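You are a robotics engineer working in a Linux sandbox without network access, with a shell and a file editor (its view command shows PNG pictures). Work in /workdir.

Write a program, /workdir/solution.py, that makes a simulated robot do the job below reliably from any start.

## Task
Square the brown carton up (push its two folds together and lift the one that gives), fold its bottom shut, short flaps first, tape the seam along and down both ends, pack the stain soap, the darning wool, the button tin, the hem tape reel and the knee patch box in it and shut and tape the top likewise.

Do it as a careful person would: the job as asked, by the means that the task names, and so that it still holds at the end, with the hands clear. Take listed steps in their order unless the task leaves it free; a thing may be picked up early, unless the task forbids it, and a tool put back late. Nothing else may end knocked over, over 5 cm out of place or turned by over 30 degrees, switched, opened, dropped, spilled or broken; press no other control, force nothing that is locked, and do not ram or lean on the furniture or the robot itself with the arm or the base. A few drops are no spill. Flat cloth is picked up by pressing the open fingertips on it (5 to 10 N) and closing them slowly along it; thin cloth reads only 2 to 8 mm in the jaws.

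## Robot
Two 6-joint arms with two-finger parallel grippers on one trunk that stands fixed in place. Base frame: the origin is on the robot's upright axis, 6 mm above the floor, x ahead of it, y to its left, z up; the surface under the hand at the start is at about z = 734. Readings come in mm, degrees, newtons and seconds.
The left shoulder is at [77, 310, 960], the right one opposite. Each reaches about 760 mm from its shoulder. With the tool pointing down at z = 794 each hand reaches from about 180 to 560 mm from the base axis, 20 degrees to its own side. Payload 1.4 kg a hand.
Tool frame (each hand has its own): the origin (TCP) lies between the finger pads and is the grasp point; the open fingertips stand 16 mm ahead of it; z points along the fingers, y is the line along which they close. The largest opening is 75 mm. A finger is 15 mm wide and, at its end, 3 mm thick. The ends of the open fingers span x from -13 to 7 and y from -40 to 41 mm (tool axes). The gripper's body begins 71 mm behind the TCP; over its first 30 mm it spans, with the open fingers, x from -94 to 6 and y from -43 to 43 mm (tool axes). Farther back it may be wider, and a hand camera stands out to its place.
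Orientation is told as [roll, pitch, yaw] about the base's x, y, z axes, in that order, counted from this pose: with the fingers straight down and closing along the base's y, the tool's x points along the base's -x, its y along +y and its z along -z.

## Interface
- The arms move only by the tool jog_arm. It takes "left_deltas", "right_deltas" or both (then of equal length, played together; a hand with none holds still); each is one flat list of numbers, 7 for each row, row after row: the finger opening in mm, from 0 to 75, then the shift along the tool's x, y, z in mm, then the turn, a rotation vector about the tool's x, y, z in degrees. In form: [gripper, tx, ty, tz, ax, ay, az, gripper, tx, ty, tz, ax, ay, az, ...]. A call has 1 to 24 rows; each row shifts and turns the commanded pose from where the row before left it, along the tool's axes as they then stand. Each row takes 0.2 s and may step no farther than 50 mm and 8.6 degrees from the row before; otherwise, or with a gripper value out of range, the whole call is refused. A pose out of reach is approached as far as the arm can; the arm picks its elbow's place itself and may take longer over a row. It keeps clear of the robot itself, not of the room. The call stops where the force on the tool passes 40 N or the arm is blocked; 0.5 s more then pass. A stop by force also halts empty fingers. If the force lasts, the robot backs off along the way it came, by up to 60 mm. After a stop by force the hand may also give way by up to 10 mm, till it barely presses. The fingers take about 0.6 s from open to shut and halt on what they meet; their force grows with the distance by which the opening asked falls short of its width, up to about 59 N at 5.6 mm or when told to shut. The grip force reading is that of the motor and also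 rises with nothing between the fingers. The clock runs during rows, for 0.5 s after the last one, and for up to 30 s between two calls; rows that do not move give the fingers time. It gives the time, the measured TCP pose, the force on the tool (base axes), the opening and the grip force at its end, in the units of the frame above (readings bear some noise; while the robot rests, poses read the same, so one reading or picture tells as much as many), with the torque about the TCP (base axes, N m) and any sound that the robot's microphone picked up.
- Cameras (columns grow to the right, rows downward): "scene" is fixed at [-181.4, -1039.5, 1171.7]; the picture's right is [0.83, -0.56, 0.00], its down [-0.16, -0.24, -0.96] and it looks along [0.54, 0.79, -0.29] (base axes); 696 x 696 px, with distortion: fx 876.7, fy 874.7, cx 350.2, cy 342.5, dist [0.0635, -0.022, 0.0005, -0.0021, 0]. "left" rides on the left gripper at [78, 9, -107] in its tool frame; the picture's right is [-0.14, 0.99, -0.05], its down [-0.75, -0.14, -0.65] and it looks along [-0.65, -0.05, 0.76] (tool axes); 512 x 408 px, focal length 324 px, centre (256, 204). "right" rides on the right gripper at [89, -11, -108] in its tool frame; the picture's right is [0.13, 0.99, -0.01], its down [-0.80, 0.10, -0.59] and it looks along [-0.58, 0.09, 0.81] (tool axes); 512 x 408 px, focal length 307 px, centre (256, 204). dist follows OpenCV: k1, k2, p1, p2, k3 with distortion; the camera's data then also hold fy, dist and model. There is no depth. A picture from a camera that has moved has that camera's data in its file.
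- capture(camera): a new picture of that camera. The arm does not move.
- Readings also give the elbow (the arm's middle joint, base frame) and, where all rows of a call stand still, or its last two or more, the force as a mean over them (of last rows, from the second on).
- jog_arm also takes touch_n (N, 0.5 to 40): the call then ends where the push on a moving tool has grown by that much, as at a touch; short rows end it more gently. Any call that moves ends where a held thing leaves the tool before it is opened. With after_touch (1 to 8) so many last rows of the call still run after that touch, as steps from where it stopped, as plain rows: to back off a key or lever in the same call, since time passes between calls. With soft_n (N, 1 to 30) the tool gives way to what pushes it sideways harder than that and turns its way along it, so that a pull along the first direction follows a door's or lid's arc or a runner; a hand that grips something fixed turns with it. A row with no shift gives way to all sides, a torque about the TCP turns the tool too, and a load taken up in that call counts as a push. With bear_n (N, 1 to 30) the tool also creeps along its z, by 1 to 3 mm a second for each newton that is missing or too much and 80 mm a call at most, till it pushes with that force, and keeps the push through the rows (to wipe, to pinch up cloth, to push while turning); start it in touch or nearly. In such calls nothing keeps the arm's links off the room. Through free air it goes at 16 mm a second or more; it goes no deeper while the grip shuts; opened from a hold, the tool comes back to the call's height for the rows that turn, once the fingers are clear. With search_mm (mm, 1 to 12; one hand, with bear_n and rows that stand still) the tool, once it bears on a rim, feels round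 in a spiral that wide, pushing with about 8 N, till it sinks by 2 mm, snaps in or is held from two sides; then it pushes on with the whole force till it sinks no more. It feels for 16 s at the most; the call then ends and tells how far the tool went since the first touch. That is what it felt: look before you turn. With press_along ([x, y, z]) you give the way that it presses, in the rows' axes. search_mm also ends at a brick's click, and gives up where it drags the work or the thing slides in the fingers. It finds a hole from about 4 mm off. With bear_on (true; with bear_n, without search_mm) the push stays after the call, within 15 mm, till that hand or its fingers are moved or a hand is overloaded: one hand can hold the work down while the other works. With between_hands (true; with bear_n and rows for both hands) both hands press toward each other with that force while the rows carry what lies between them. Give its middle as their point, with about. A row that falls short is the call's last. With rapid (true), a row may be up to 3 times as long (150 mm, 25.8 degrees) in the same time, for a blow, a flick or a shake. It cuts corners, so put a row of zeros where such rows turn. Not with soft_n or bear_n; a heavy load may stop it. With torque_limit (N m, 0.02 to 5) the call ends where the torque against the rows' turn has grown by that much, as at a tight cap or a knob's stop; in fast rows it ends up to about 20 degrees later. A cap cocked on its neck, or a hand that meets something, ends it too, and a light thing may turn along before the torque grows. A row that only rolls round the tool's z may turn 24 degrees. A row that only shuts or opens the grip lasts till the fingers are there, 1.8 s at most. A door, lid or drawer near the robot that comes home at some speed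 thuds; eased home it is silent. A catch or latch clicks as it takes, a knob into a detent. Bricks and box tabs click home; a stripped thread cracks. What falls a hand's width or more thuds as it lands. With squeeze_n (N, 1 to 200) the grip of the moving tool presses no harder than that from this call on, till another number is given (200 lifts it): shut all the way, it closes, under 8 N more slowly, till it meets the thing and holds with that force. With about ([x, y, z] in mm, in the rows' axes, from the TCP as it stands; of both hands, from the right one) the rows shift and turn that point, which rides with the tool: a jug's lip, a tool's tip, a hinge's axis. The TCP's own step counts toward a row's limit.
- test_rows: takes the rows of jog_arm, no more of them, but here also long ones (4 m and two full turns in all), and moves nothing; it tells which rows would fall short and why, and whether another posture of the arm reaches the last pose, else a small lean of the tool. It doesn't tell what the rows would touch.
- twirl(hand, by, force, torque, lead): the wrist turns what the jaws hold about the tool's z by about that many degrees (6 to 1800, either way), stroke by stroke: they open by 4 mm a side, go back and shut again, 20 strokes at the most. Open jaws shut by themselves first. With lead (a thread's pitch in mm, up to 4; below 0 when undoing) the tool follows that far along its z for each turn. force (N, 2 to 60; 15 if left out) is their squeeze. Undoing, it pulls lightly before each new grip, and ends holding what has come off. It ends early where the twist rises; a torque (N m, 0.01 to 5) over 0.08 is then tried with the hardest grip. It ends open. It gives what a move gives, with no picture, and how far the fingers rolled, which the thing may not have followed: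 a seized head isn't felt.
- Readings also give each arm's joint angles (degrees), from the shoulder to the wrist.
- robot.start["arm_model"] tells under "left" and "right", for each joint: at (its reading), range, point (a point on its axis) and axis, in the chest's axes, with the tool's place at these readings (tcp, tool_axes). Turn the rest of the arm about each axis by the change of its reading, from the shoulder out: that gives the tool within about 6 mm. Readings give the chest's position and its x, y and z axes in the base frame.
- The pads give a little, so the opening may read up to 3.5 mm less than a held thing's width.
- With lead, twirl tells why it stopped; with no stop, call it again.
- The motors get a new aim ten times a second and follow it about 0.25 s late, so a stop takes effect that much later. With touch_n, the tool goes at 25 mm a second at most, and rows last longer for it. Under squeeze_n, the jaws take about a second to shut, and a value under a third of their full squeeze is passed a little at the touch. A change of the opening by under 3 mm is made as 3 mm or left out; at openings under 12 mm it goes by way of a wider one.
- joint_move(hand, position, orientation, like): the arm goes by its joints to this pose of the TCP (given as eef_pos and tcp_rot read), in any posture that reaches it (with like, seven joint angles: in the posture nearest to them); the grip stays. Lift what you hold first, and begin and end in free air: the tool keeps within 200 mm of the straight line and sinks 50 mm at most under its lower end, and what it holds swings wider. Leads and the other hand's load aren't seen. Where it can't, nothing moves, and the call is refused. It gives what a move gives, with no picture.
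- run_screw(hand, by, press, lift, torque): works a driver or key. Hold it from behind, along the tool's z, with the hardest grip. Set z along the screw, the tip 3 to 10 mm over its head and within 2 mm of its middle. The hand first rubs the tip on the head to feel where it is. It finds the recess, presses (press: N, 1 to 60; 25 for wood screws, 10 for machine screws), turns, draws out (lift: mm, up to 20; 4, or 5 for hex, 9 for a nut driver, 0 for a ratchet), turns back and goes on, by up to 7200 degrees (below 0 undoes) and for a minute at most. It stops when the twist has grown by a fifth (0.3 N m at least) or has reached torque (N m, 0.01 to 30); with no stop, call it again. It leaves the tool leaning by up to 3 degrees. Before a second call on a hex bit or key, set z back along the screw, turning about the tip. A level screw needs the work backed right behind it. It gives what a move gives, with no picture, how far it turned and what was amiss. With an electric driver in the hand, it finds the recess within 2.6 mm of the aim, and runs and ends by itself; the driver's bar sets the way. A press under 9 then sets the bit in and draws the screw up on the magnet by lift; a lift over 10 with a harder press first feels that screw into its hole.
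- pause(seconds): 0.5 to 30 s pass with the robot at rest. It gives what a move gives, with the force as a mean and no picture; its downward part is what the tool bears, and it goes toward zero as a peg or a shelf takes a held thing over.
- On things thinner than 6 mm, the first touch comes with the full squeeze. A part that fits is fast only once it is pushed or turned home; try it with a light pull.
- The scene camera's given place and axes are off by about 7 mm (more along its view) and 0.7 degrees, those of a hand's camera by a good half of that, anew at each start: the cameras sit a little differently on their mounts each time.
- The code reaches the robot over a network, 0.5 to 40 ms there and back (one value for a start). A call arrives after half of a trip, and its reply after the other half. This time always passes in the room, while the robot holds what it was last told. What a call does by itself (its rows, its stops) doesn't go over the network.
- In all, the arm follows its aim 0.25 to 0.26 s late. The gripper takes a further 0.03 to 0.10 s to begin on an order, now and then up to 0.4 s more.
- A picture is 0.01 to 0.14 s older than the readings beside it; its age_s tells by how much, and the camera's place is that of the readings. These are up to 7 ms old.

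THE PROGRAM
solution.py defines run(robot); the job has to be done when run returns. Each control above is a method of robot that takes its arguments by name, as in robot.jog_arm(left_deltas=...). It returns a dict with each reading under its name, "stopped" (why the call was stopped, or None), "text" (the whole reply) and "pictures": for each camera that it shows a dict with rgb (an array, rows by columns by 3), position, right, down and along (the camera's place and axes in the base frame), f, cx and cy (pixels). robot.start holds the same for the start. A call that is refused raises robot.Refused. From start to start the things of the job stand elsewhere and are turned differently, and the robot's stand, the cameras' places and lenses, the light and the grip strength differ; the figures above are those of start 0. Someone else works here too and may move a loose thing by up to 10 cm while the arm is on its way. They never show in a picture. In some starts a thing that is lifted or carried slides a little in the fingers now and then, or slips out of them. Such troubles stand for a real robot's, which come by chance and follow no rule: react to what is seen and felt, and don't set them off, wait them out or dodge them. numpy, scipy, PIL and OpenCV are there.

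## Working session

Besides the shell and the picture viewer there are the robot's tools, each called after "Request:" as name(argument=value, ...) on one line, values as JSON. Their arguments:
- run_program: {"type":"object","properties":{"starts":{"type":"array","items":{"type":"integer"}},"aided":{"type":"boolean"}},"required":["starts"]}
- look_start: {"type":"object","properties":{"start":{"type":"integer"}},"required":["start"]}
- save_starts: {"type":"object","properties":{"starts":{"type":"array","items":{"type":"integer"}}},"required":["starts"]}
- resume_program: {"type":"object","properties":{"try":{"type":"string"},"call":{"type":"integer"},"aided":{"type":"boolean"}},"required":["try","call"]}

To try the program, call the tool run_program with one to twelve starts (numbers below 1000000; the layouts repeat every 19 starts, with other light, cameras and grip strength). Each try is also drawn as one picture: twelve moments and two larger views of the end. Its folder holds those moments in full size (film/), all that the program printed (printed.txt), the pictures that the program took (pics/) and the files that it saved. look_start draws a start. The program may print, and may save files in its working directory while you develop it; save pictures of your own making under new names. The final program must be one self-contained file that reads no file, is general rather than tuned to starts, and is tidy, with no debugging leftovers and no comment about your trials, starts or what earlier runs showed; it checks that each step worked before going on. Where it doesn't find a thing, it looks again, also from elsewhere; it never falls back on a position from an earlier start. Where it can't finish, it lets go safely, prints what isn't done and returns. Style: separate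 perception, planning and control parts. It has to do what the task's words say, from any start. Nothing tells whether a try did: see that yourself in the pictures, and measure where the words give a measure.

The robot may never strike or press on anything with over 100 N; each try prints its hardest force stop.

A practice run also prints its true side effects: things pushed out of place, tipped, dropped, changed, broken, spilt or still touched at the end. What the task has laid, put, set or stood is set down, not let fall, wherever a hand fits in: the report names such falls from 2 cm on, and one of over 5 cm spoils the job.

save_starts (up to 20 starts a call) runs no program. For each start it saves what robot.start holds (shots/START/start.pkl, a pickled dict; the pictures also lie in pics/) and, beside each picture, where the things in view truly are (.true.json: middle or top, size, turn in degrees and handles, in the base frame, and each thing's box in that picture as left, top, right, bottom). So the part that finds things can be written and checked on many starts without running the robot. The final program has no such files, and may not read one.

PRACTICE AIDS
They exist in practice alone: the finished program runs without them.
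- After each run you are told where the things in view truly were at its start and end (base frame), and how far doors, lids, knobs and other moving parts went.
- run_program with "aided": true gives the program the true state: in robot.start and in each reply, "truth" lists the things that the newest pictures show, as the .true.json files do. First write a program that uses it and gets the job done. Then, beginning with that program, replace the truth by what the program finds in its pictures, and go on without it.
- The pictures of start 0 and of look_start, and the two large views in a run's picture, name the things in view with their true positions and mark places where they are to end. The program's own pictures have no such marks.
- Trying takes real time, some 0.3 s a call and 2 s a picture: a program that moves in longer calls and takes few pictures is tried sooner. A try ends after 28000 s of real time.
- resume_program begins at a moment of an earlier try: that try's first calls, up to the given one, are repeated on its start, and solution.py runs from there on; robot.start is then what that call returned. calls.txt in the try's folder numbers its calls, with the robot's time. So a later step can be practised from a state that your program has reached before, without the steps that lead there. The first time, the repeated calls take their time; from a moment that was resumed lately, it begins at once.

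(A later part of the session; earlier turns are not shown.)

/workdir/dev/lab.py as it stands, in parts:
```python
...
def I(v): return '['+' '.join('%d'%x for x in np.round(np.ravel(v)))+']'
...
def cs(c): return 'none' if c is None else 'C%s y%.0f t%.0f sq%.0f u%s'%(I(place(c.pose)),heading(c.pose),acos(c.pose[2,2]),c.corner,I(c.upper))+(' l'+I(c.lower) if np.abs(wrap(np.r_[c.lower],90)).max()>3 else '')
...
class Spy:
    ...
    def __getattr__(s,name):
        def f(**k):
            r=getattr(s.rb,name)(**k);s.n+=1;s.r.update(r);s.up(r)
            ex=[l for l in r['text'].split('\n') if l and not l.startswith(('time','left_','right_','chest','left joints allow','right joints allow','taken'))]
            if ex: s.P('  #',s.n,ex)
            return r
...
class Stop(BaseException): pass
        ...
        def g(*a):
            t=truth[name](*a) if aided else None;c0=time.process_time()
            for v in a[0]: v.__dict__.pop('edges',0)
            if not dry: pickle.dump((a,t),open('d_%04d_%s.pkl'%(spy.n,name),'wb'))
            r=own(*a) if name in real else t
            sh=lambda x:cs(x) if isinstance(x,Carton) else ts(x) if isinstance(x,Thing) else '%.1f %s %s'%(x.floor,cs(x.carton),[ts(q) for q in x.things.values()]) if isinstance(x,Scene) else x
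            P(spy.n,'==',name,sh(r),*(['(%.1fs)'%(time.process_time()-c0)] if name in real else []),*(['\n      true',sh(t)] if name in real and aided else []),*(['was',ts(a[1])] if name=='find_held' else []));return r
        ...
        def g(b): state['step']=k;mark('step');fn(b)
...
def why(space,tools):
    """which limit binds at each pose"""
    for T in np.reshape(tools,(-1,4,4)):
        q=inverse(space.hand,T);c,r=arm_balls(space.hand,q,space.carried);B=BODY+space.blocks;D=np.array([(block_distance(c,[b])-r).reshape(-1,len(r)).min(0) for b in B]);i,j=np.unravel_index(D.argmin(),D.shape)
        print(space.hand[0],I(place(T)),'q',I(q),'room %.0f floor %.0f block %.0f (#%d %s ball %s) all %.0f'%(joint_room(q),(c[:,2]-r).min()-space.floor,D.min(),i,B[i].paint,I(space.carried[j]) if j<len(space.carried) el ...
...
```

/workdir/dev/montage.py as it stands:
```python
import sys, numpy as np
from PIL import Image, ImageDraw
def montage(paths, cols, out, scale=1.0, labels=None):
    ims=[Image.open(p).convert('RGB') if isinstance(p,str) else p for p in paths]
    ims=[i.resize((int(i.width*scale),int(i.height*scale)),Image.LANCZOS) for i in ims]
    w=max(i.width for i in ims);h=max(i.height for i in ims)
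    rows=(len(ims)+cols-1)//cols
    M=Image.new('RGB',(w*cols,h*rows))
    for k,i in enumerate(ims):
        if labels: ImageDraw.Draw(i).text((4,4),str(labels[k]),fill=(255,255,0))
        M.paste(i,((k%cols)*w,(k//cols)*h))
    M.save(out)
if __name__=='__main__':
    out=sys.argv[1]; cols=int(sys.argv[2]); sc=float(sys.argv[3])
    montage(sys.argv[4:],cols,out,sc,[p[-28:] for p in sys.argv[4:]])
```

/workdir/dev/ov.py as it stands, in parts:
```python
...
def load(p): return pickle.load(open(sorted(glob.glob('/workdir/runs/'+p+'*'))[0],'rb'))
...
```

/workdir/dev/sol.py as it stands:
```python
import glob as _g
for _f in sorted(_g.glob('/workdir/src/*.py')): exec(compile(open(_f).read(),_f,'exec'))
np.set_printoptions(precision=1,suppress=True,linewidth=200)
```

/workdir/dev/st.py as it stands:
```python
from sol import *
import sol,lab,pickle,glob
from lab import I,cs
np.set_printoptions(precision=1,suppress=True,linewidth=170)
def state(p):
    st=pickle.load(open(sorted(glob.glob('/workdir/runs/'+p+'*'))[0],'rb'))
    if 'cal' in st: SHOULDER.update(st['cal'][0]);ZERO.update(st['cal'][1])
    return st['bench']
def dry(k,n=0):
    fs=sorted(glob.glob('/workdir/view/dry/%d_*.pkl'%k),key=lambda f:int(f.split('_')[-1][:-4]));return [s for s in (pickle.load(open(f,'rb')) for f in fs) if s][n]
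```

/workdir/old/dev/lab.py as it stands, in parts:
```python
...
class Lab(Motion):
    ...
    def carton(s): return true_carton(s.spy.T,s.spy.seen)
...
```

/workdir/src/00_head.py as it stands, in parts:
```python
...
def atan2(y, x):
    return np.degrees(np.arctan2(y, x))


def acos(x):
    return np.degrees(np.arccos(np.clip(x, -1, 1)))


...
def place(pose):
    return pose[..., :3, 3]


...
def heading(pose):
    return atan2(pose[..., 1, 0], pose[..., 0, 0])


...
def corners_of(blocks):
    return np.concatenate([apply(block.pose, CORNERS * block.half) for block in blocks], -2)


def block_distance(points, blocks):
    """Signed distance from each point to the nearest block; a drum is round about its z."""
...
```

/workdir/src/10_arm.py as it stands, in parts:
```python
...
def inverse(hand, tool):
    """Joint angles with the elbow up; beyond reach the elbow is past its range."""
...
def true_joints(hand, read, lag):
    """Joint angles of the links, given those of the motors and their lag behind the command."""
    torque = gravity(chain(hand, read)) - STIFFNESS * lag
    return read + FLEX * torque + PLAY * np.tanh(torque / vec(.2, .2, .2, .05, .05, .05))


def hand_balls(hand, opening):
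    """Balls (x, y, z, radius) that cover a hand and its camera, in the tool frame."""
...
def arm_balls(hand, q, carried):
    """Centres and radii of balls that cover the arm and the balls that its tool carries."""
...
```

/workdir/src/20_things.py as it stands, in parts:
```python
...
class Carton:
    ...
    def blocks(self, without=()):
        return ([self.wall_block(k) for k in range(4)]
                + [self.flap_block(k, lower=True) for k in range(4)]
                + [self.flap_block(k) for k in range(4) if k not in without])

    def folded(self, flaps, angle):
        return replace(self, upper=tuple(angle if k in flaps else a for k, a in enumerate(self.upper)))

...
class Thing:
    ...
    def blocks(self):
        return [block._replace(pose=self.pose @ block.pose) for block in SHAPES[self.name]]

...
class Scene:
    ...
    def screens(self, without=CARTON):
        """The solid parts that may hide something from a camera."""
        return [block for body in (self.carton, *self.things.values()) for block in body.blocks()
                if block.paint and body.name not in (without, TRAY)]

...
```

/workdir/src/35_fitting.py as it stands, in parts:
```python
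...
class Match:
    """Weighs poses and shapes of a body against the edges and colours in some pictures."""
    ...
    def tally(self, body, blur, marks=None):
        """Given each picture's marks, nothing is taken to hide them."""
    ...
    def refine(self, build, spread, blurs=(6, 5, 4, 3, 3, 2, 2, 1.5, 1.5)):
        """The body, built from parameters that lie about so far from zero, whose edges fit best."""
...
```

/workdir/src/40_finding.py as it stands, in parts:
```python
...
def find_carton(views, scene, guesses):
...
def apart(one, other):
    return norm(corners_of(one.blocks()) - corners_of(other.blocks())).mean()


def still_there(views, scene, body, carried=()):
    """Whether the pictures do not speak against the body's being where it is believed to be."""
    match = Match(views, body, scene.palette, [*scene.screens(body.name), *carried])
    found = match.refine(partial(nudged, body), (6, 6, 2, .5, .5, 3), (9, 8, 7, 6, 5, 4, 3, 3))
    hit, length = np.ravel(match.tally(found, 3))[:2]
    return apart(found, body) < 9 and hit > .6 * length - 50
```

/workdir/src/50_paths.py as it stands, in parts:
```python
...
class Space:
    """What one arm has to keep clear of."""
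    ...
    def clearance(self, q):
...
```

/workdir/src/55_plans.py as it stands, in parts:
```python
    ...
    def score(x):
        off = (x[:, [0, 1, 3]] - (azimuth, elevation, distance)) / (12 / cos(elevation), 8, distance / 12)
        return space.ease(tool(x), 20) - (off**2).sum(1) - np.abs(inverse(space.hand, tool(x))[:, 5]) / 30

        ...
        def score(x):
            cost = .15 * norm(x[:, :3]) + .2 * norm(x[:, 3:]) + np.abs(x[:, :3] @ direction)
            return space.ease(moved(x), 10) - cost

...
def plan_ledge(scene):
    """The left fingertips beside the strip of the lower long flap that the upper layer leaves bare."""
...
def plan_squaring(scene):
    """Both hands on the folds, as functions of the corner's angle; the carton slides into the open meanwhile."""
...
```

```bash
cd /workdir; sed -i "s/'right joints allow','taken'/'right joints allow','taken','stops so far'/" dev/lab.py; sed -i '/stops so far/d' runs/072*/log.txt; dev/seg 072 36 66 82 | cut -c1-170; dev/seg 072 36 95 111 | cut -c1-170;  dev/seg 072 36 145 153 | cut -c1-170; dev/seg 072 36 190 198 | cut -c1-170; echo; dev/seg 072 42 68 77 | cut -c1-170
```

```text
67 go:44 L[312 -307 754] m[1 -2 4] F[0 0 0] g0
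69 == still_there True (0.1s) 
      true False
70 lift_the:29 C[470 -343 740] y-82 t90 sq2 u[0 0 0 0] L[321 -299 733] m[2 -4 -2] F[2 -3 -4] g0 R[390 -552 729] m[2 -2 0] F[0 0 -2] g70
71 pin_the_:12 L[330 -297 734] m[-1 -5 6] F[-1 1 1] g0
72 pin_the_:13 L[331 -301 737] m[11 1 7] F[1 0 0] g0
73 pin_the_:14 C[471 -343 740] y-82 t90 sq2 u[0 0 0 0] L[329 -299 732] m[14 -1 4] F[1 1 -3] g0
74 pin_the_:16 L[329 -299 732] m[13 -1 5] F[1 0 -12] g0
75 lift_the:33 C[474 -334 740] y-86 t90 sq2 u[0 0 0 0] R[387 -536 731] m[3 0 -2] F[0 1 -2] g70
76 lift_the:34 C[477 -329 740] y-87 t90 sq2 u[0 0 0 0] L[328 -300 732] m[14 0 4] F[1 -2 -12] g0 R[388 -522 729] m[2 -11 -1] F[-1 4 -2] g70
77 lift_the:40 C[479 -319 739] y-93 t90 sq2 u[0 0 0 0] L[329 -300 733] m[14 0 4] F[1 -3 -12] g0 R[373 -500 733] m[17 -33 3] F[0 1 -1] g70
79 lift_the:45 R[383 -517 730] m[7 -16 3] F[0 -2 0] g70
80 lift_the:46 L[330 -299 733] m[12 -1 4] F[1 0 -1] g0
81 lift_the:47 C[479 -319 739] y-92 t90 sq2 u[0 0 0 0] R[393 -556 737] m[0 2 2] F[0 0 1] g70
82 lift_the:48 L[321 -303 759] m[0 -1 2] F[0 0 0] g0
95 == still_there True (0.1s) 
      true False
96 lift_the:29 L[337 -254 731] m[4 -2 -5] F[4 -7 -7] g0 R[367 -513 734] m[-3 -3 -6] F[0 0 -2] g70
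97 pin_the_:12 L[347 -253 735] m[1 -3 5] F[-1 2 2] g0
98 pin_the_:13 C[482 -319 739] y-94 t90 sq2 u[0 0 0 0] L[358 -255 742] m[3 -1 2] F[0 0 0] g0
99 pin_the_:14 L[357 -255 735] m[4 -1 2] F[1 -1 -5] g0
100 pin_the_:16 L[356 -256 734] m[5 -1 2] F[1 -1 -14] g0
101 lift_the:33 R[365 -494 732] m[0 -2 5] F[0 0 1] g70
102 lift_the:34 L[356 -255 734] m[5 -1 2] F[1 -4 -14] g0 R[366 -493 731] m[-1 -1 6] F[0 5 1] g70
103 lift_the:40 C[482 -318 747] y-94 t90 sq9 u[1 0 0 0] L[356 -255 735] m[5 -1 1] F[1 -4 -14] g0 R[367 -492 749] m[-1 -2 -4] F[0 5 2] g70
104 lift_the:40 C[482 -317 753] y-94 t90 sq13 u[1 0 0 0] L[356 -255 735] m[5 -1 1] F[1 -4 -14] g0 R[367 -490 760] m[-1 -2 -3] F[0 5 2] g70
105 lift_the:40 C[482 -314 762] y-94 t90 sq21 u[2 -1 0 0] L[356 -255 735] m[5 -1 1] F[1 -4 -14] g0 R[367 -484 779] m[-2 -5 -7] F[0 5 1] g70
106 lift_the:40 C[482 -310 771] y-94 t90 sq28 u[2 -1 0 0] L[356 -256 735] m[5 -1 1] F[1 -4 -14] g0 R[366 -473 792] m[0 -11 -3] F[0 4 0] g70
107 lift_the:40 C[483 -304 781] y-94 t90 sq37 u[3 -1 0 0] L[356 -256 735] m[5 -1 1] F[1 -4 -14] g0 R[366 -457 808] m[1 -18 0] F[0 2 0] g70
108 lift_the:40 C[484 -296 790] y-94 t90 sq46 u[4 -1 0 0] L[356 -255 734] m[5 -1 2] F[1 -4 -14] g0 R[368 -441 828] m[0 -21 -1] F[0 1 2] g70
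109 lift_the:40 C[485 -288 797] y-94 t90 sq54 u[5 -1 0 -1] L[357 -255 734] m[4 -1 2] F[1 -4 -14] g0 R[368 -426 843] m[1 -20 1] F[0 0 3] g70
111 lift_the:45 C[482 -314 763] y-94 t90 sq21 u[1 -1 0 0] R[366 -488 770] m[0 1 1] F[0 0 0] g70
146 go:44 R[524 -456 898] m[-1 -1 0] F[0 0 1] g45
147 go:44 L[483 -180 754] m[1 -2 5] F[1 -1 -1] g0
149 == still_there False (0.1s) 
      true False
150 go:44 C[510 -345 804] y-82 t90 sq65 u[1 -1 0 1] L[362 -100 1020] m[0 -2 1] F[-1 0 1] g75
153 go:44 R[350 -466 974] m[1 1 0] F[1 0 0] g75
190 go:44 C[513 -371 798] y-83 t90 sq57 u[1 -1 0 0] R[529 -514 883] m[-1 0 -2] F[0 0 0] g45
192 go:44 C[513 -371 799] y-83 t90 sq57 u[1 -1 0 0] L[488 -205 759] m[1 0 1] F[1 -1 -1] g0
193 push_the:64 C[514 -370 797] y-83 t90 sq54 u[1 -1 0 0] L[486 -202 735] m[2 -2 -5] F[4 -5 -7] g0 R[523 -493 863] m[2 1 -3] F[0 0 0] g45
194 push_the:65 C[514 -365 800] y-83 t90 sq58 u[1 -1 0 0] L[490 -212 736] m[0 -7 -7] F[6 -10 -9] g0 R[520 -475 866] m[3 -2 -7] F[0 2 1] g45
195 push_the:71 C[514 -359 803] y-83 t90 sq64 u[1 -1 0 0] L[491 -213 736] m[-1 -7 -6] F[6 -10 -8] g0 R[520 -462 874] m[2 -3 -6] F[0 2 0] g45
198 push_the:71 C[516 -363 807] y-83 t90 sq71 u[1 -1 0 0] L[495 -219 739] m[0 0 0] F[0 0 0] g0 R[519 -460 883] m[0 0 0] F[0 0 0] g45
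!! Setback: a move was cut short (stopped in row 3 (left hand): the force on the tool passed its limit at 40 N (the readings are from after the stop); the commanded pose 

68 lift_the:29 L[372 -34 731] m[8 -6 2] F[4 -5 -7] g0 R[371 -300 730] m[4 -2 1] F[0 -1 -1] g70
69 pin_the_:12 L[386 -42 740] m[1 0 -2] F[1 -1 -1] g0
70 pin_the_:13 C[511 -122 741] y-101 t90 sq2 u[0 0 0 0] L[396 -42 735] m[4 -2 1] F[2 -2 -2] g0
71 pin_the_:14 L[395 -43 734] m[4 -1 0] F[2 -3 -7] g0
72 pin_the_:16 L[393 -44 733] m[6 0 1] F[2 -2 -16] g0
73 lift_the:33 R[371 -298 731] m[7 15 -1] F[2 7 -10] g70
76 lift_the:34 C[511 -122 741] y-100 t90 sq2 u[0 0 0 0] L[395 -43 734] m[0 0 0] F[0 0 0] g0 R[376 -282 731] m[0 0 0] F[0 0 0] g70
!! Setback: a move was cut short (stopped in row 4 (right hand): the force on the tool passed its limit at 40 N (the readings are from after the stop); the commanded pose
77 back_off:65 L[379 -12 784] m[-2 0 1] F[-1 1 0] g0
```

```bash
cd /workdir; cat > dev/p6.py <<'E'
from st import *
for run in ('072_start37','072_start36','072_start41'):
  sc=state(run+'/s_006')['scene'];ledge=plan_ledge(sc);L=np.loadtxt('/workdir/runs/%s/lag.txt'%run);print(run,I(place(sc.carton.left_fold)),heading(sc.carton.left_fold))
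  sp=Space('left',hand_balls('left',0),0,[])
  lab.why(sp,ledge(-136,0));T=inv(sc.carton.left_fold)@ledge(-136,0);print('az',atan2(T[1,2],T[0,2]),'pitch',acos(T[2,2])-90)
  for r in L[(L[:,1]==0)&(L[:,0]>65)&(L[:,0]<73)][:3]:
    q=r[4:10]+r[10:16];c,rad=arm_balls('left',q-ZERO['left'],sp.carried);c=c+MOUNTED['left']-SHOULDER['left'];d=block_distance(c,BODY)-rad;print('  ',r[0],'cmd',[(j,int(d[j])) for j in np.argsort(d)[:3]])
for k in range(19):
  sc=dry(k);f=sc.carton.left_fold;d=block_distance(place(f)[None],sc.things[TRAY].blocks())[0];g=plan_squaring(sc)[2](120)
  print(k,I(place(f)[:2]),int(heading(f)),'tray gap %d'%d,'side %d'%corners_of(sc.things[TRAY].blocks())[:,1].min(),'goal y %d'%g[1,3],'ledge',I(place(plan_ledge(sc)(-136,0))[:2]),'%.0f'%Space('left',hand_balls('left',0),0,[]).clearance(inverse('left',plan_ledge(sc)(-136,0))),end=' | ' if k%2==0 else '\n')
E
dev/py dev/p6.py
```

```text
072_start37 [432 -168 730] -90.73710230469956
l [288 -282 743] q [-72 64 -7 -15 -5 96] room 22 floor 731 block 5 (#0 None ball [-84 -33 -80 12]) all 5
az 12.316561585691622 pitch 41.908675752541285
   66.0 cmd [(np.int64(10), 0), (np.int64(11), 1), (np.int64(12), 4)]
   71.0 cmd [(np.int64(10), -2), (np.int64(11), 1), (np.int64(27), 4)]
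   72.0 cmd [(np.int64(10), 14), (np.int64(11), 17), (np.int64(12), 31)]
072_start36 [441 -162 729] -82.46623208357006
l [314 -295 744] q [-71 70 -21 -5 2 88] room 30 floor 731 block 21 (#0 None ball 5) all 21
az 14.0 pitch 42.0
   67.0 cmd [(np.int64(27), 23), (np.int64(10), 25), (np.int64(11), 33)]
   70.0 cmd [(np.int64(34), 9), (np.int64(27), 19), (np.int64(10), 20)]
   71.0 cmd [(np.int64(10), 42), (np.int64(27), 45), (np.int64(11), 50)]
072_start41 [434 -115 746] -99.7631507033508
l [274 -204 760] q [-67 49 20 -26 -17 104] room 14 floor 748 block 5 (#0 None ball [-84 -33 -80 12]) all 5
az 10.325900988444669 pitch 42.09815389196268
   68.0 cmd [(np.int64(10), -6), (np.int64(11), -5), (np.int64(12), -5)]
   69.0 cmd [(np.int64(10), 14), (np.int64(11), 14), (np.int64(12), 15)]
   70.0 cmd [(np.int64(10), 25), (np.int64(11), 25), (np.int64(12), 26)]
0 [463 -34] -72 tray gap 48 side 2 goal y -83 ledge [362 -188] 40 | 1 [499 -76] -116 tray gap 59 side -22 goal y -125 ledge [316 -115] 32
2 [518 -75] -103 tray gap 60 side -56 goal y -125 ledge [351 -154] 32 | 3 [437 -114] -99 tray gap 49 side -65 goal y -164 ledge [277 -205] 5
4 [538 62] -99 tray gap 18 side 75 goal y -40 ledge [376 -31] 31 | 5 [483 -9] -97 tray gap 65 side 56 goal y -58 ledge [326 -105] 31
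6 [476 52] -84 tray gap 42 side 48 goal y -40 ledge [346 -78] 31 | 7 [493 -13] -88 tray gap 52 side 3 goal y -63 ledge [354 -134] 32
8 [537 57] -95 tray gap 49 side 69 goal y -40 ledge [382 -46] 31 | 9 [486 -56] -88 tray gap 63 side 7 goal y -106 ledge [345 -175] 37
10 [508 -14] -81 tray gap 44 side 21 goal y -63 ledge [384 -150] 34 | 11 [484 -51] -97 tray gap 56 side 5 goal y -101 ledge [328 -148] 33
12 [467 2] -72 tray gap 70 side 72 goal y -47 ledge [366 -151] 36 | 13 [467 -35] -72 tray gap 87 side 52 goal y -85 ledge [366 -189] 41
14 [466 -135] -97 tray gap 58 side -99 goal y -184 ledge [309 -231] 32 | 15 [476 84] -85 tray gap 25 side 109 goal y -40 ledge [342 -42] 30
16 [456 -73] -61 tray gap 94 side 21 goal y -123 ledge [385 -243] 53 | 17 [446 -159] -82 tray gap 108 side -50 goal y -209 ledge [319 -293] 26
18 [437 -168] -90 tray gap 81 side -86 goal y -217 ledge [292 -282] 8 | 
```

```bash
cd /workdir; dev/seg 072 40 503 528 | cut -c1-150 | grep -v true; echo; dev/seg 072 38 479 517 | cut -c1-130;  dev/seg 072 38 664 682 | cut -c1-130
```

```text
503 go:44 R[386 -175 956] m[1 1 0] F[0 0 0] g53 held[4 -2 4]
505 lay_down:25 C[422 -211 793] y95 t0 sq93 u[0 0 -1 0] R[381 -174 782] m[3 0 -1] F[0 0 0] g53 held[6 -2 6]
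  # 506 ['the right forearm leant on something, up to 6 N']
506 lay_down:27 C[421 -211 793] y96 t0 sq93 u[0 0 -1 0] R[393 -171 758] m[-8 -4 -2] F[0 0 -1] g53 held[6 -3 6]
  # 507 ['the right forearm leant on something, up to 6 N']
507 lay_down:29 R[397 -171 756] m[-13 -4 -1] F[-1 0 -2] g53 held[5 -3 6]
  # 508 ['the right forearm leant on something, up to 6 N']
508 lay_down:35 R[397 -171 756] m[-13 -4 0] F[-1 0 1] g53 held[6 -3 5]
511 lay_down:37 C[423 -210 793] y96 t0 sq93 u[0 0 -1 0] R[397 -172 757] m[0 0 0] F[0 0 0] g62
!! Setback: a move was cut short (stopped in row 1 (right hand): the arm was blocked (forearm on something outside); the commanded pose is now the mea
512 back_off:65 C[422 -209 793] y96 t0 sq93 u[0 0 -1 0] R[394 -172 819] m[-3 -1 -1] F[0 0 0] g62
MARK 512 hem tape reel sim 1118 real 1469
513 go:44 L[403 153 893] m[-2 0 0] F[0 0 0] g75
514 == find_thing [451 141 758] y16 (0.1s) 
515 park:47 L[316 322 1068] m[0 1 -1] F[0 0 0] g75
517 go:44 R[452 140 824] m[3 -2 2] F[0 -1 2] g68
518 == still_there True (0.0s) 
519 take:7 R[450 136 750] m[5 3 2] F[0 0 1] g68
520 take:8 R[450 136 750] m[5 3 2] F[1 0 1] g68
521 take:11 R[453 141 750] m[2 -3 1] F[-1 -1 2] g52
522 take:18 R[452 142 752] m[3 -4 4] F[-1 -1 2] g49 held[3 -1 2]
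523 take:18 R[452 141 755] m[3 -3 5] F[-1 -2 3] g48 held[3 0 -1]
524 take:19 R[451 138 821] m[4 0 5] F[0 -1 2] g48 held[2 0 -1]
525 == find_held [452 138 824] y-57 (0.1s) 
527 go:44 R[450 -208 998] m[0 -1 0] F[0 0 0] g47 held[-3 3 4]
528 == still_there True (0.1s) 

479 go:44 L[395 82 903] m[0 0 2] F[0 0 1] g75
480 == find_thing [440 68 754] y-62 (0.3s) 
      true [442 69 758] y-62
481 park:47 L[314 320 1065] m[2 0 1] F[0 0 0] g75
483 go:44 R[442 62 825] m[-1 1 3] F[0 1 -2] g68
484 == still_there False (0.1s) 
      true True
486 park:47 R[294 -410 1071] m[1 1 0] F[0 0 0] g68
487 go:44 L[401 88 903] m[0 0 1] F[0 0 1] g75
488 == find_thing [440 68 754] y-62 (0.3s) 
      true [442 69 758] y-62
!! Setback: the darning wool may have moved.
MARK 488 darning wool sim 1048 real 1383
489 == find_thing [440 68 754] y-62 (0.3s) 
      true [442 69 758] y-62
490 park:47 L[315 319 1066] m[0 1 0] F[0 0 0] g75
492 go:44 R[442 65 825] m[-2 1 2] F[0 1 -3] g68
493 take:7 R[438 59 746] m[3 5 7] F[0 1 -2] g68
494 take:8 R[440 62 742] m[1 2 10] F[0 0 1] g68
!! Setback: the fingers did not get round the darning wool.
495 back_off:61 R[439 61 740] m[2 4 13] F[0 0 0] g68
496 back_off:65 R[441 59 807] m[1 3 5] F[0 1 -2] g68
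MARK 496 darning wool sim 1067 real 1399
498 park:47 R[294 -411 1071] m[0 2 0] F[0 0 0] g68
499 go:44 L[398 85 905] m[-2 1 2] F[0 0 0] g75
500 == find_thing [439 68 754] y-62 (0.4s) 
      true [442 69 758] y-62
501 park:47 L[315 319 1066] m[0 1 0] F[0 0 0] g75
503 go:44 R[438 65 825] m[2 1 3] F[0 -1 3] g68
504 == still_there False (0.1s) 
      true True
506 park:47 R[296 -410 1070] m[-1 1 0] F[0 0 0] g68
507 go:44 L[397 88 905] m[0 0 1] F[0 0 0] g75
508 == find_thing [439 68 754] y-61 (0.3s) 
      true [442 69 758] y-62
!! Setback: the darning wool may have moved.
MARK 508 darning wool sim 1103 real 1431
509 == find_thing [440 68 754] y-62 (0.3s) 
      true [442 69 758] y-62
510 park:47 L[313 319 1066] m[2 0 -1] F[1 0 -1] g75
512 go:44 R[440 65 826] m[0 1 2] F[0 0 0] g68
513 take:7 R[441 63 751] m[1 2 2] F[0 0 0] g68
514 take:8 R[439 63 749] m[2 2 4] F[0 0 -1] g68
515 take:11 R[439 63 748] m[2 2 5] F[0 0 0] g49
516 take:18 R[440 62 747] m[1 3 10] F[0 0 1] g48 held[3 2 5]
517 take:18 R[439 63 748] m[2 3 14] F[0 -1 2] g48 held[3 1 5]
664 fold_a_s:140 C[424 -210 785] y96 t0 sq92 u[124 -1 -2 -1] R[397 -161 804] m[1 -7 5] F[0 -1 -7] g40
665 fold_a_s:140 C[424 -209 785] y96 t0 sq92 u[129 -1 -2 -1] R[396 -162 799] m[3 -5 6] F[0 0 -6] g40
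666 fold_a_s:140 C[424 -209 785] y96 t0 sq92 u[133 -1 -2 -1] R[395 -161 795] m[3 -4 4] F[0 1 -7] g40
667 fold_a_s:140 C[424 -209 785] y96 t0 sq92 u[140 -1 -2 -1] R[395 -160 788] m[2 -1 6] F[0 1 -7] g40
669 fold_a_s:146 C[424 -210 785] y96 t0 sq92 u[84 -1 -1 -1] R[402 -173 859] m[-3 3 -1] F[0 1 -2] g40
671 go:44 R[289 -306 998] m[-1 1 0] F[0 0 1] g75
672 == find_carton C[421 -207 780] y96 t1 sq93 u[83 -1 60 -1] (1.3s) 
      true C[424 -210 785] y96 t0 sq92 u[84 -1 -1 -1]
MARK 672 fold_a_short_flap sim 1456 real 1873
673 go:44 R[418 -248 874] m[-3 0 -1] F[-1 1 0] g40
675 == still_there True (0.1s) 
      true False
676 fold_a_s:132 R[421 -276 859] m[-2 3 -2] F[-1 1 0] g40
677 pinch:145 R[422 -275 858] m[-3 2 -1] F[-2 1 0] g0
!! Setback: the fingers missed the flap.
678 back_off:61 R[423 -276 858] m[-4 3 -1] F[-2 1 1] g30
679 back_off:65 R[407 -226 896] m[-4 -3 -1] F[0 -1 0] g30
681 go:44 R[291 -314 1006] m[1 3 1] F[0 0 1] g75
682 == find_carton C[423 -210 778] y96 t0 sq93 u[83 -2 -2 -2] (1.1s) 
      true C[424 -210 785] y96 t0 sq92 u[84 -1 -1 -1]
MARK 682 fold_a_short_flap sim 1475 real 1891
```

```bash
cd /workdir; cat > dev/p7.py <<'E'
from st import *
b=state('072_start40/s_0512');sc=b['scene'];L=np.loadtxt('/workdir/runs/072_start40/lag.txt');print(cs(sc.carton))
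for n in (505,506,507):
  r=L[(L[:,0]==n)&(L[:,1]==1)][-1];q=true_joints('right',r[4:10],r[10:16]);qa=r[4:10]+r[10:16]-r[16:22]
  for qq in (q,qa):
    c,rad=arm_balls('right',qq,hand_balls('right',53));d=block_distance(c,sc.carton.blocks())-rad;print(n,I(qq),[(int(j),int(d[j])) for j in np.argsort(d)[:6]],I(c[31]),I(c[30]))
E
dev/py dev/p7.py; grep -A1 "find_carton" runs/072_start40/log.txt | grep -A1 -E "^(3[89]|4[0-9])[0-9] "; sed -n '/^class Match/,$p' src/35_fitting.py
```

```text
C[420 -209 789] y95 t0 sq93 u[2 -2 -3 1]
505 [18 34 13 49 17 -78] [(2, 4), (12, 4), (11, 5), (10, 5), (1, 7), (28, 7)] [490 -162 975] [481 -152 935]
505 [19 34 12 49 17 -78] [(10, 3), (11, 3), (12, 3), (28, 8), (2, 9), (4, 11)] [491 -161 982] [483 -151 942]
506 [18 34 18 37 17 -74] [(30, 0), (12, 3), (11, 5), (28, 6), (10, 8), (33, 9)] [482 -165 962] [478 -153 922]
506 [19 34 19 37 17 -75] [(30, 3), (12, 4), (11, 5), (28, 6), (10, 7), (2, 9)] [481 -164 965] [476 -153 925]
507 [18 34 19 35 17 -74] [(30, 0), (12, 4), (28, 5), (11, 6), (10, 8), (33, 9)] [482 -165 963] [479 -154 922]
507 [19 35 19 37 16 -75] [(30, 2), (28, 4), (33, 5), (12, 5), (2, 6), (3, 6)] [479 -164 957] [474 -154 916]
400 == find_carton C[447 -170 788] y-12 t179 sq88 u[90 90 90 90] (0.6s) 
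      true C[451 -170 793] y-12 t180 sq87 u[90 90 90 90]
--
413 == find_carton C[420 -209 789] y95 t0 sq93 u[2 -2 -3 1] (1.4s) 
      true C[423 -210 793] y96 t0 sq93 u[0 0 0 1]
class Match:
    """Weighs poses and shapes of a body against the edges and colours in some pictures."""

    def __init__(self, pictures, body, palette=None, around=()):
        blocks = body.blocks()
        self.pictures, self.palette, self.around = pictures, palette, list(around)
        self.marks = marks_of(blocks, 5 if max(blocks[0].half) < 70 else 14)
        self.common = .8 if palette and blocks[0].paint == 'card' else 0     # much else is brown, too
        self.paints = []
        for picture in pictures:
            maps = {paint: likeness(picture, paint, palette) for paint in {block.paint for block in blocks}}
            self.paints.append(np.array(list(maps.values())))
        self.layer = np.array([list(maps).index(block.paint) for block in blocks])

    def tally(self, body, blur, marks=None):
        """Given each picture's marks, nothing is taken to hide them."""
        blocks, sums = body.blocks(), 0
        hits = np.float32(np.exp(-(np.arange(256) / 4 / blur)**2 / 2))
        for picture, paints, own in zip(self.pictures, self.paints, marks or [self.marks] * len(self.pictures)):
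            sight = sight_of(picture, own, blocks, None if marks else self.around)
            sums += np.sum([sight.length * hits[picture.edges[(sight.slant, *sight.pixel)]], sight.length,
                            sight.area * paints[(self.layer[own.block], *sight.pixel)], sight.area], -1)
        return Tally(*sums)

    def score(self, body, blur=1.5, marks=None):
        tally = self.tally(body, blur, marks)
        return tally.hit - .35 * tally.length + (tally.painted - (0 if marks else self.common) * tally.area) / 20

    def confirms(self, body):
        hit, length, painted, area = np.ravel(self.tally(body, 1.5))
        return hit > .52 * length + 20 and painted >= -.1 * area

    def best(self, bodies, blur=1.5):
        return max(bodies, key=lambda body: self.score(body, blur)[0])

    def sweep(self, body, reach, step, turns, blur, count=3):
        """The best few places of the body on a level grid about where it is."""
        turned, marks = nudged(body, vec(0, 0, 0, 0, 0, turns)).blocks(), []
        for picture in self.pictures:
            bare = sight_of(picture, self.marks, turned, self.around).bare.mean(0) > .3
            kept = np.random.default_rng(0).permutation(np.flatnonzero(bare))[:200]
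            marks.append(Marks(*(part[..., kept] for part in self.marks)))
        xs, ys = (step * np.arange(-(r // step), r // step + 1) for r in np.broadcast_to(reach, 2))
        trials = np.array([(x, y, 0, 0, 0, yaw) for x in xs for y in ys for yaw in turns], float)
        scores = np.concatenate([self.score(nudged(body, some), blur, marks)
                                 for some in np.array_split(trials, len(trials) // 250 + 1)])
        found = []
        for _ in range(count):
            peak = trials[scores.argmax()]
            scores[norm((trials - peak) / (step, step, 1, 1, 1, 8)) < 2.5] = -np.inf
            found.append(nudged(body, peak))
        return found

    def refine(self, build, spread, blurs=(6, 5, 4, 3, 3, 2, 2, 1.5, 1.5)):
        """The body, built from parameters that lie about so far from zero, whose edges fit best."""
        spread, offsets = np.array(spread, float), np.arange(-15, 16)
        x, steps = 0 * spread, .1 * np.eye(len(spread) + 1, len(spread), -1)
        for blur in blurs:
            trials = build(x + steps).blocks()
            blocks = [block._replace(pose=block.pose.reshape(-1, 4, 4)[0]) for block in trials]
            stiffness, pull = np.diag(spread**-2), -x / spread**2
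            for picture in self.pictures:
                shown = sight_of(picture, self.marks, blocks, self.around).length[0] > 0
                sight = sight_of(picture, Marks(*(part[..., shown] for part in self.marks)), trials)
                spots, across = sight.spots[:, :1], sight.across[:, :1]
                away = picture.edges[(sight.slant[0], *picture.pixel(spots + offsets[:, None] * across))] / 4
                shares = np.exp(-2 * away**2 - (offsets[:, None] / blur)**2 / 2)
                slopes = ((sight.spots[:, 1:] - spots) * across).sum(0) / .1
                weights = sight.length[0] / 25 / blur / (shares.sum(0) + .3)
                stiffness += slopes * weights * shares.sum(0) @ slopes.T
                pull += slopes * weights @ (offsets @ shares)
            x += np.linalg.solve(stiffness, pull)
        return build(x)


def nudged(body, x):
    """The body shifted, and turned about its middle, by the first six parameters."""
    middle = place(body.pose)
    return body.moved(shift(middle + x[..., :3]) @ spin(x[..., 3:6]) @ shift(-middle) @ body.pose)
```

```bash
cd /workdir; grep -c leant runs/072*/log.txt | tr '\n' ' '; cat > dev/p8.py <<'E'
from st import *
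import sys
np.set_printoptions(precision=2)
for d in sorted(glob.glob('/workdir/runs/%s'%sys.argv[1])):
    state(sorted(glob.glob(d+'/s_*.pkl'))[-1].split('runs/')[1]);n=0
    for f in sorted(glob.glob(d+'/d_*still_there.pkl')):
        a,t=pickle.load(open(f,'rb'));v,sc,body,carried=(*a,())[:4];n+=1
        if not still_there(*a):
            match = Match(v, body, sc.palette, [*sc.screens(body.name), *carried])
            found = match.refine(partial(nudged, body), (6, 6, 2, .5, .5, 3), (9, 8, 7, 6, 5, 4, 3, 3))
            print(d[-2:],f[-20:-16],body.name,'apart %.1f'%apart(found,body),I(place(found.pose)-place(body.pose)),I(match.tally(found,3)))
    print(d[-2:],n,'glances')
E
dev/py dev/p8.py '072*'; cat > dev/p9.py <<'E'
from st import *
state('072_start38/s_0672');(v,sc,g),t=pickle.load(open('/workdir/runs/072_start38/d_0672_find_carton.pkl','rb'))
c=find_carton(v,sc,g);print([cs(x) for x in g]);m=Match(v,g[0],sc.palette,sc.screens());A=np.arange(-12.,90,6);print(I(m.score(c.folded([2],A),2)));print(I(m.score(c.folded([2],A),4)))
E
dev/py dev/p9.py; dev/py dev/ov.py 1 2 072_start38/d_0672 072_start38/d_0484 072_start36/d_0149
```

```text
runs/072_start36/log.txt:0 runs/072_start37/log.txt:0 runs/072_start38/log.txt:4 runs/072_start39/log.txt:1 runs/072_start40/log.txt:3 runs/072_start41/log.txt:0 runs/072_start42/log.txt:0 runs/072_start43/log.txt:0 36 0149 carton apart 10.0 [9 3 -1] [507 582 136467 136514]
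36 0159 carton apart 10.2 [10 3 1] [566 649 132164 132164]
36 0169 carton apart 13.5 [13 2 0] [558 693 125933 125933]
36 0180 carton apart 12.1 [11 3 -1] [632 775 126482 126482]
36 0210 carton apart 11.8 [12 2 0] [615 741 125749 125833]
36 0221 carton apart 11.7 [11 3 -1] [699 801 128135 128135]
36 0251 carton apart 13.2 [13 2 0] [547 680 144493 144561]
36 0262 carton apart 10.2 [9 3 -2] [717 833 131417 131417]
36 11 glances
37 7 glances
38 0286 carton apart 12.5 [-12 -3 2] [728 1041 49972 62544]
38 0484 darning wool apart 11.3 [2 -4 -11] [457 576 13040 13798]
38 0504 darning wool apart 11.4 [3 -4 -10] [418 569 13313 13470]
38 0799 carton apart 11.3 [-11 -2 2] [657 926 50281 65673]
38 40 glances
39 0689 carton apart 9.6 [-9 1 3] [915 1022 17151 22680]
39 36 glances
40 36 glances
41 0342 carton apart 10.4 [9 -5 1] [1295 1389 72330 74095]
41 0402 carton apart 13.2 [10 -6 5] [1312 1429 94476 96772]
41 17 glances
42 40 glances
43 37 glances
['C[420 -202 780] y96 t0 sq90 u[82 -3 -2 0]', 'C[420 -202 780] y96 t0 sq93 u[1 -3 -2 0]']
[852 976 1096 1037 1030 1080 1087 1066 1081 1085 1044 1045 1136 1114 1122 1065 1083]
[909 1047 1171 1100 1091 1147 1153 1130 1145 1148 1111 1120 1208 1198 1200 1146 1157]
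```

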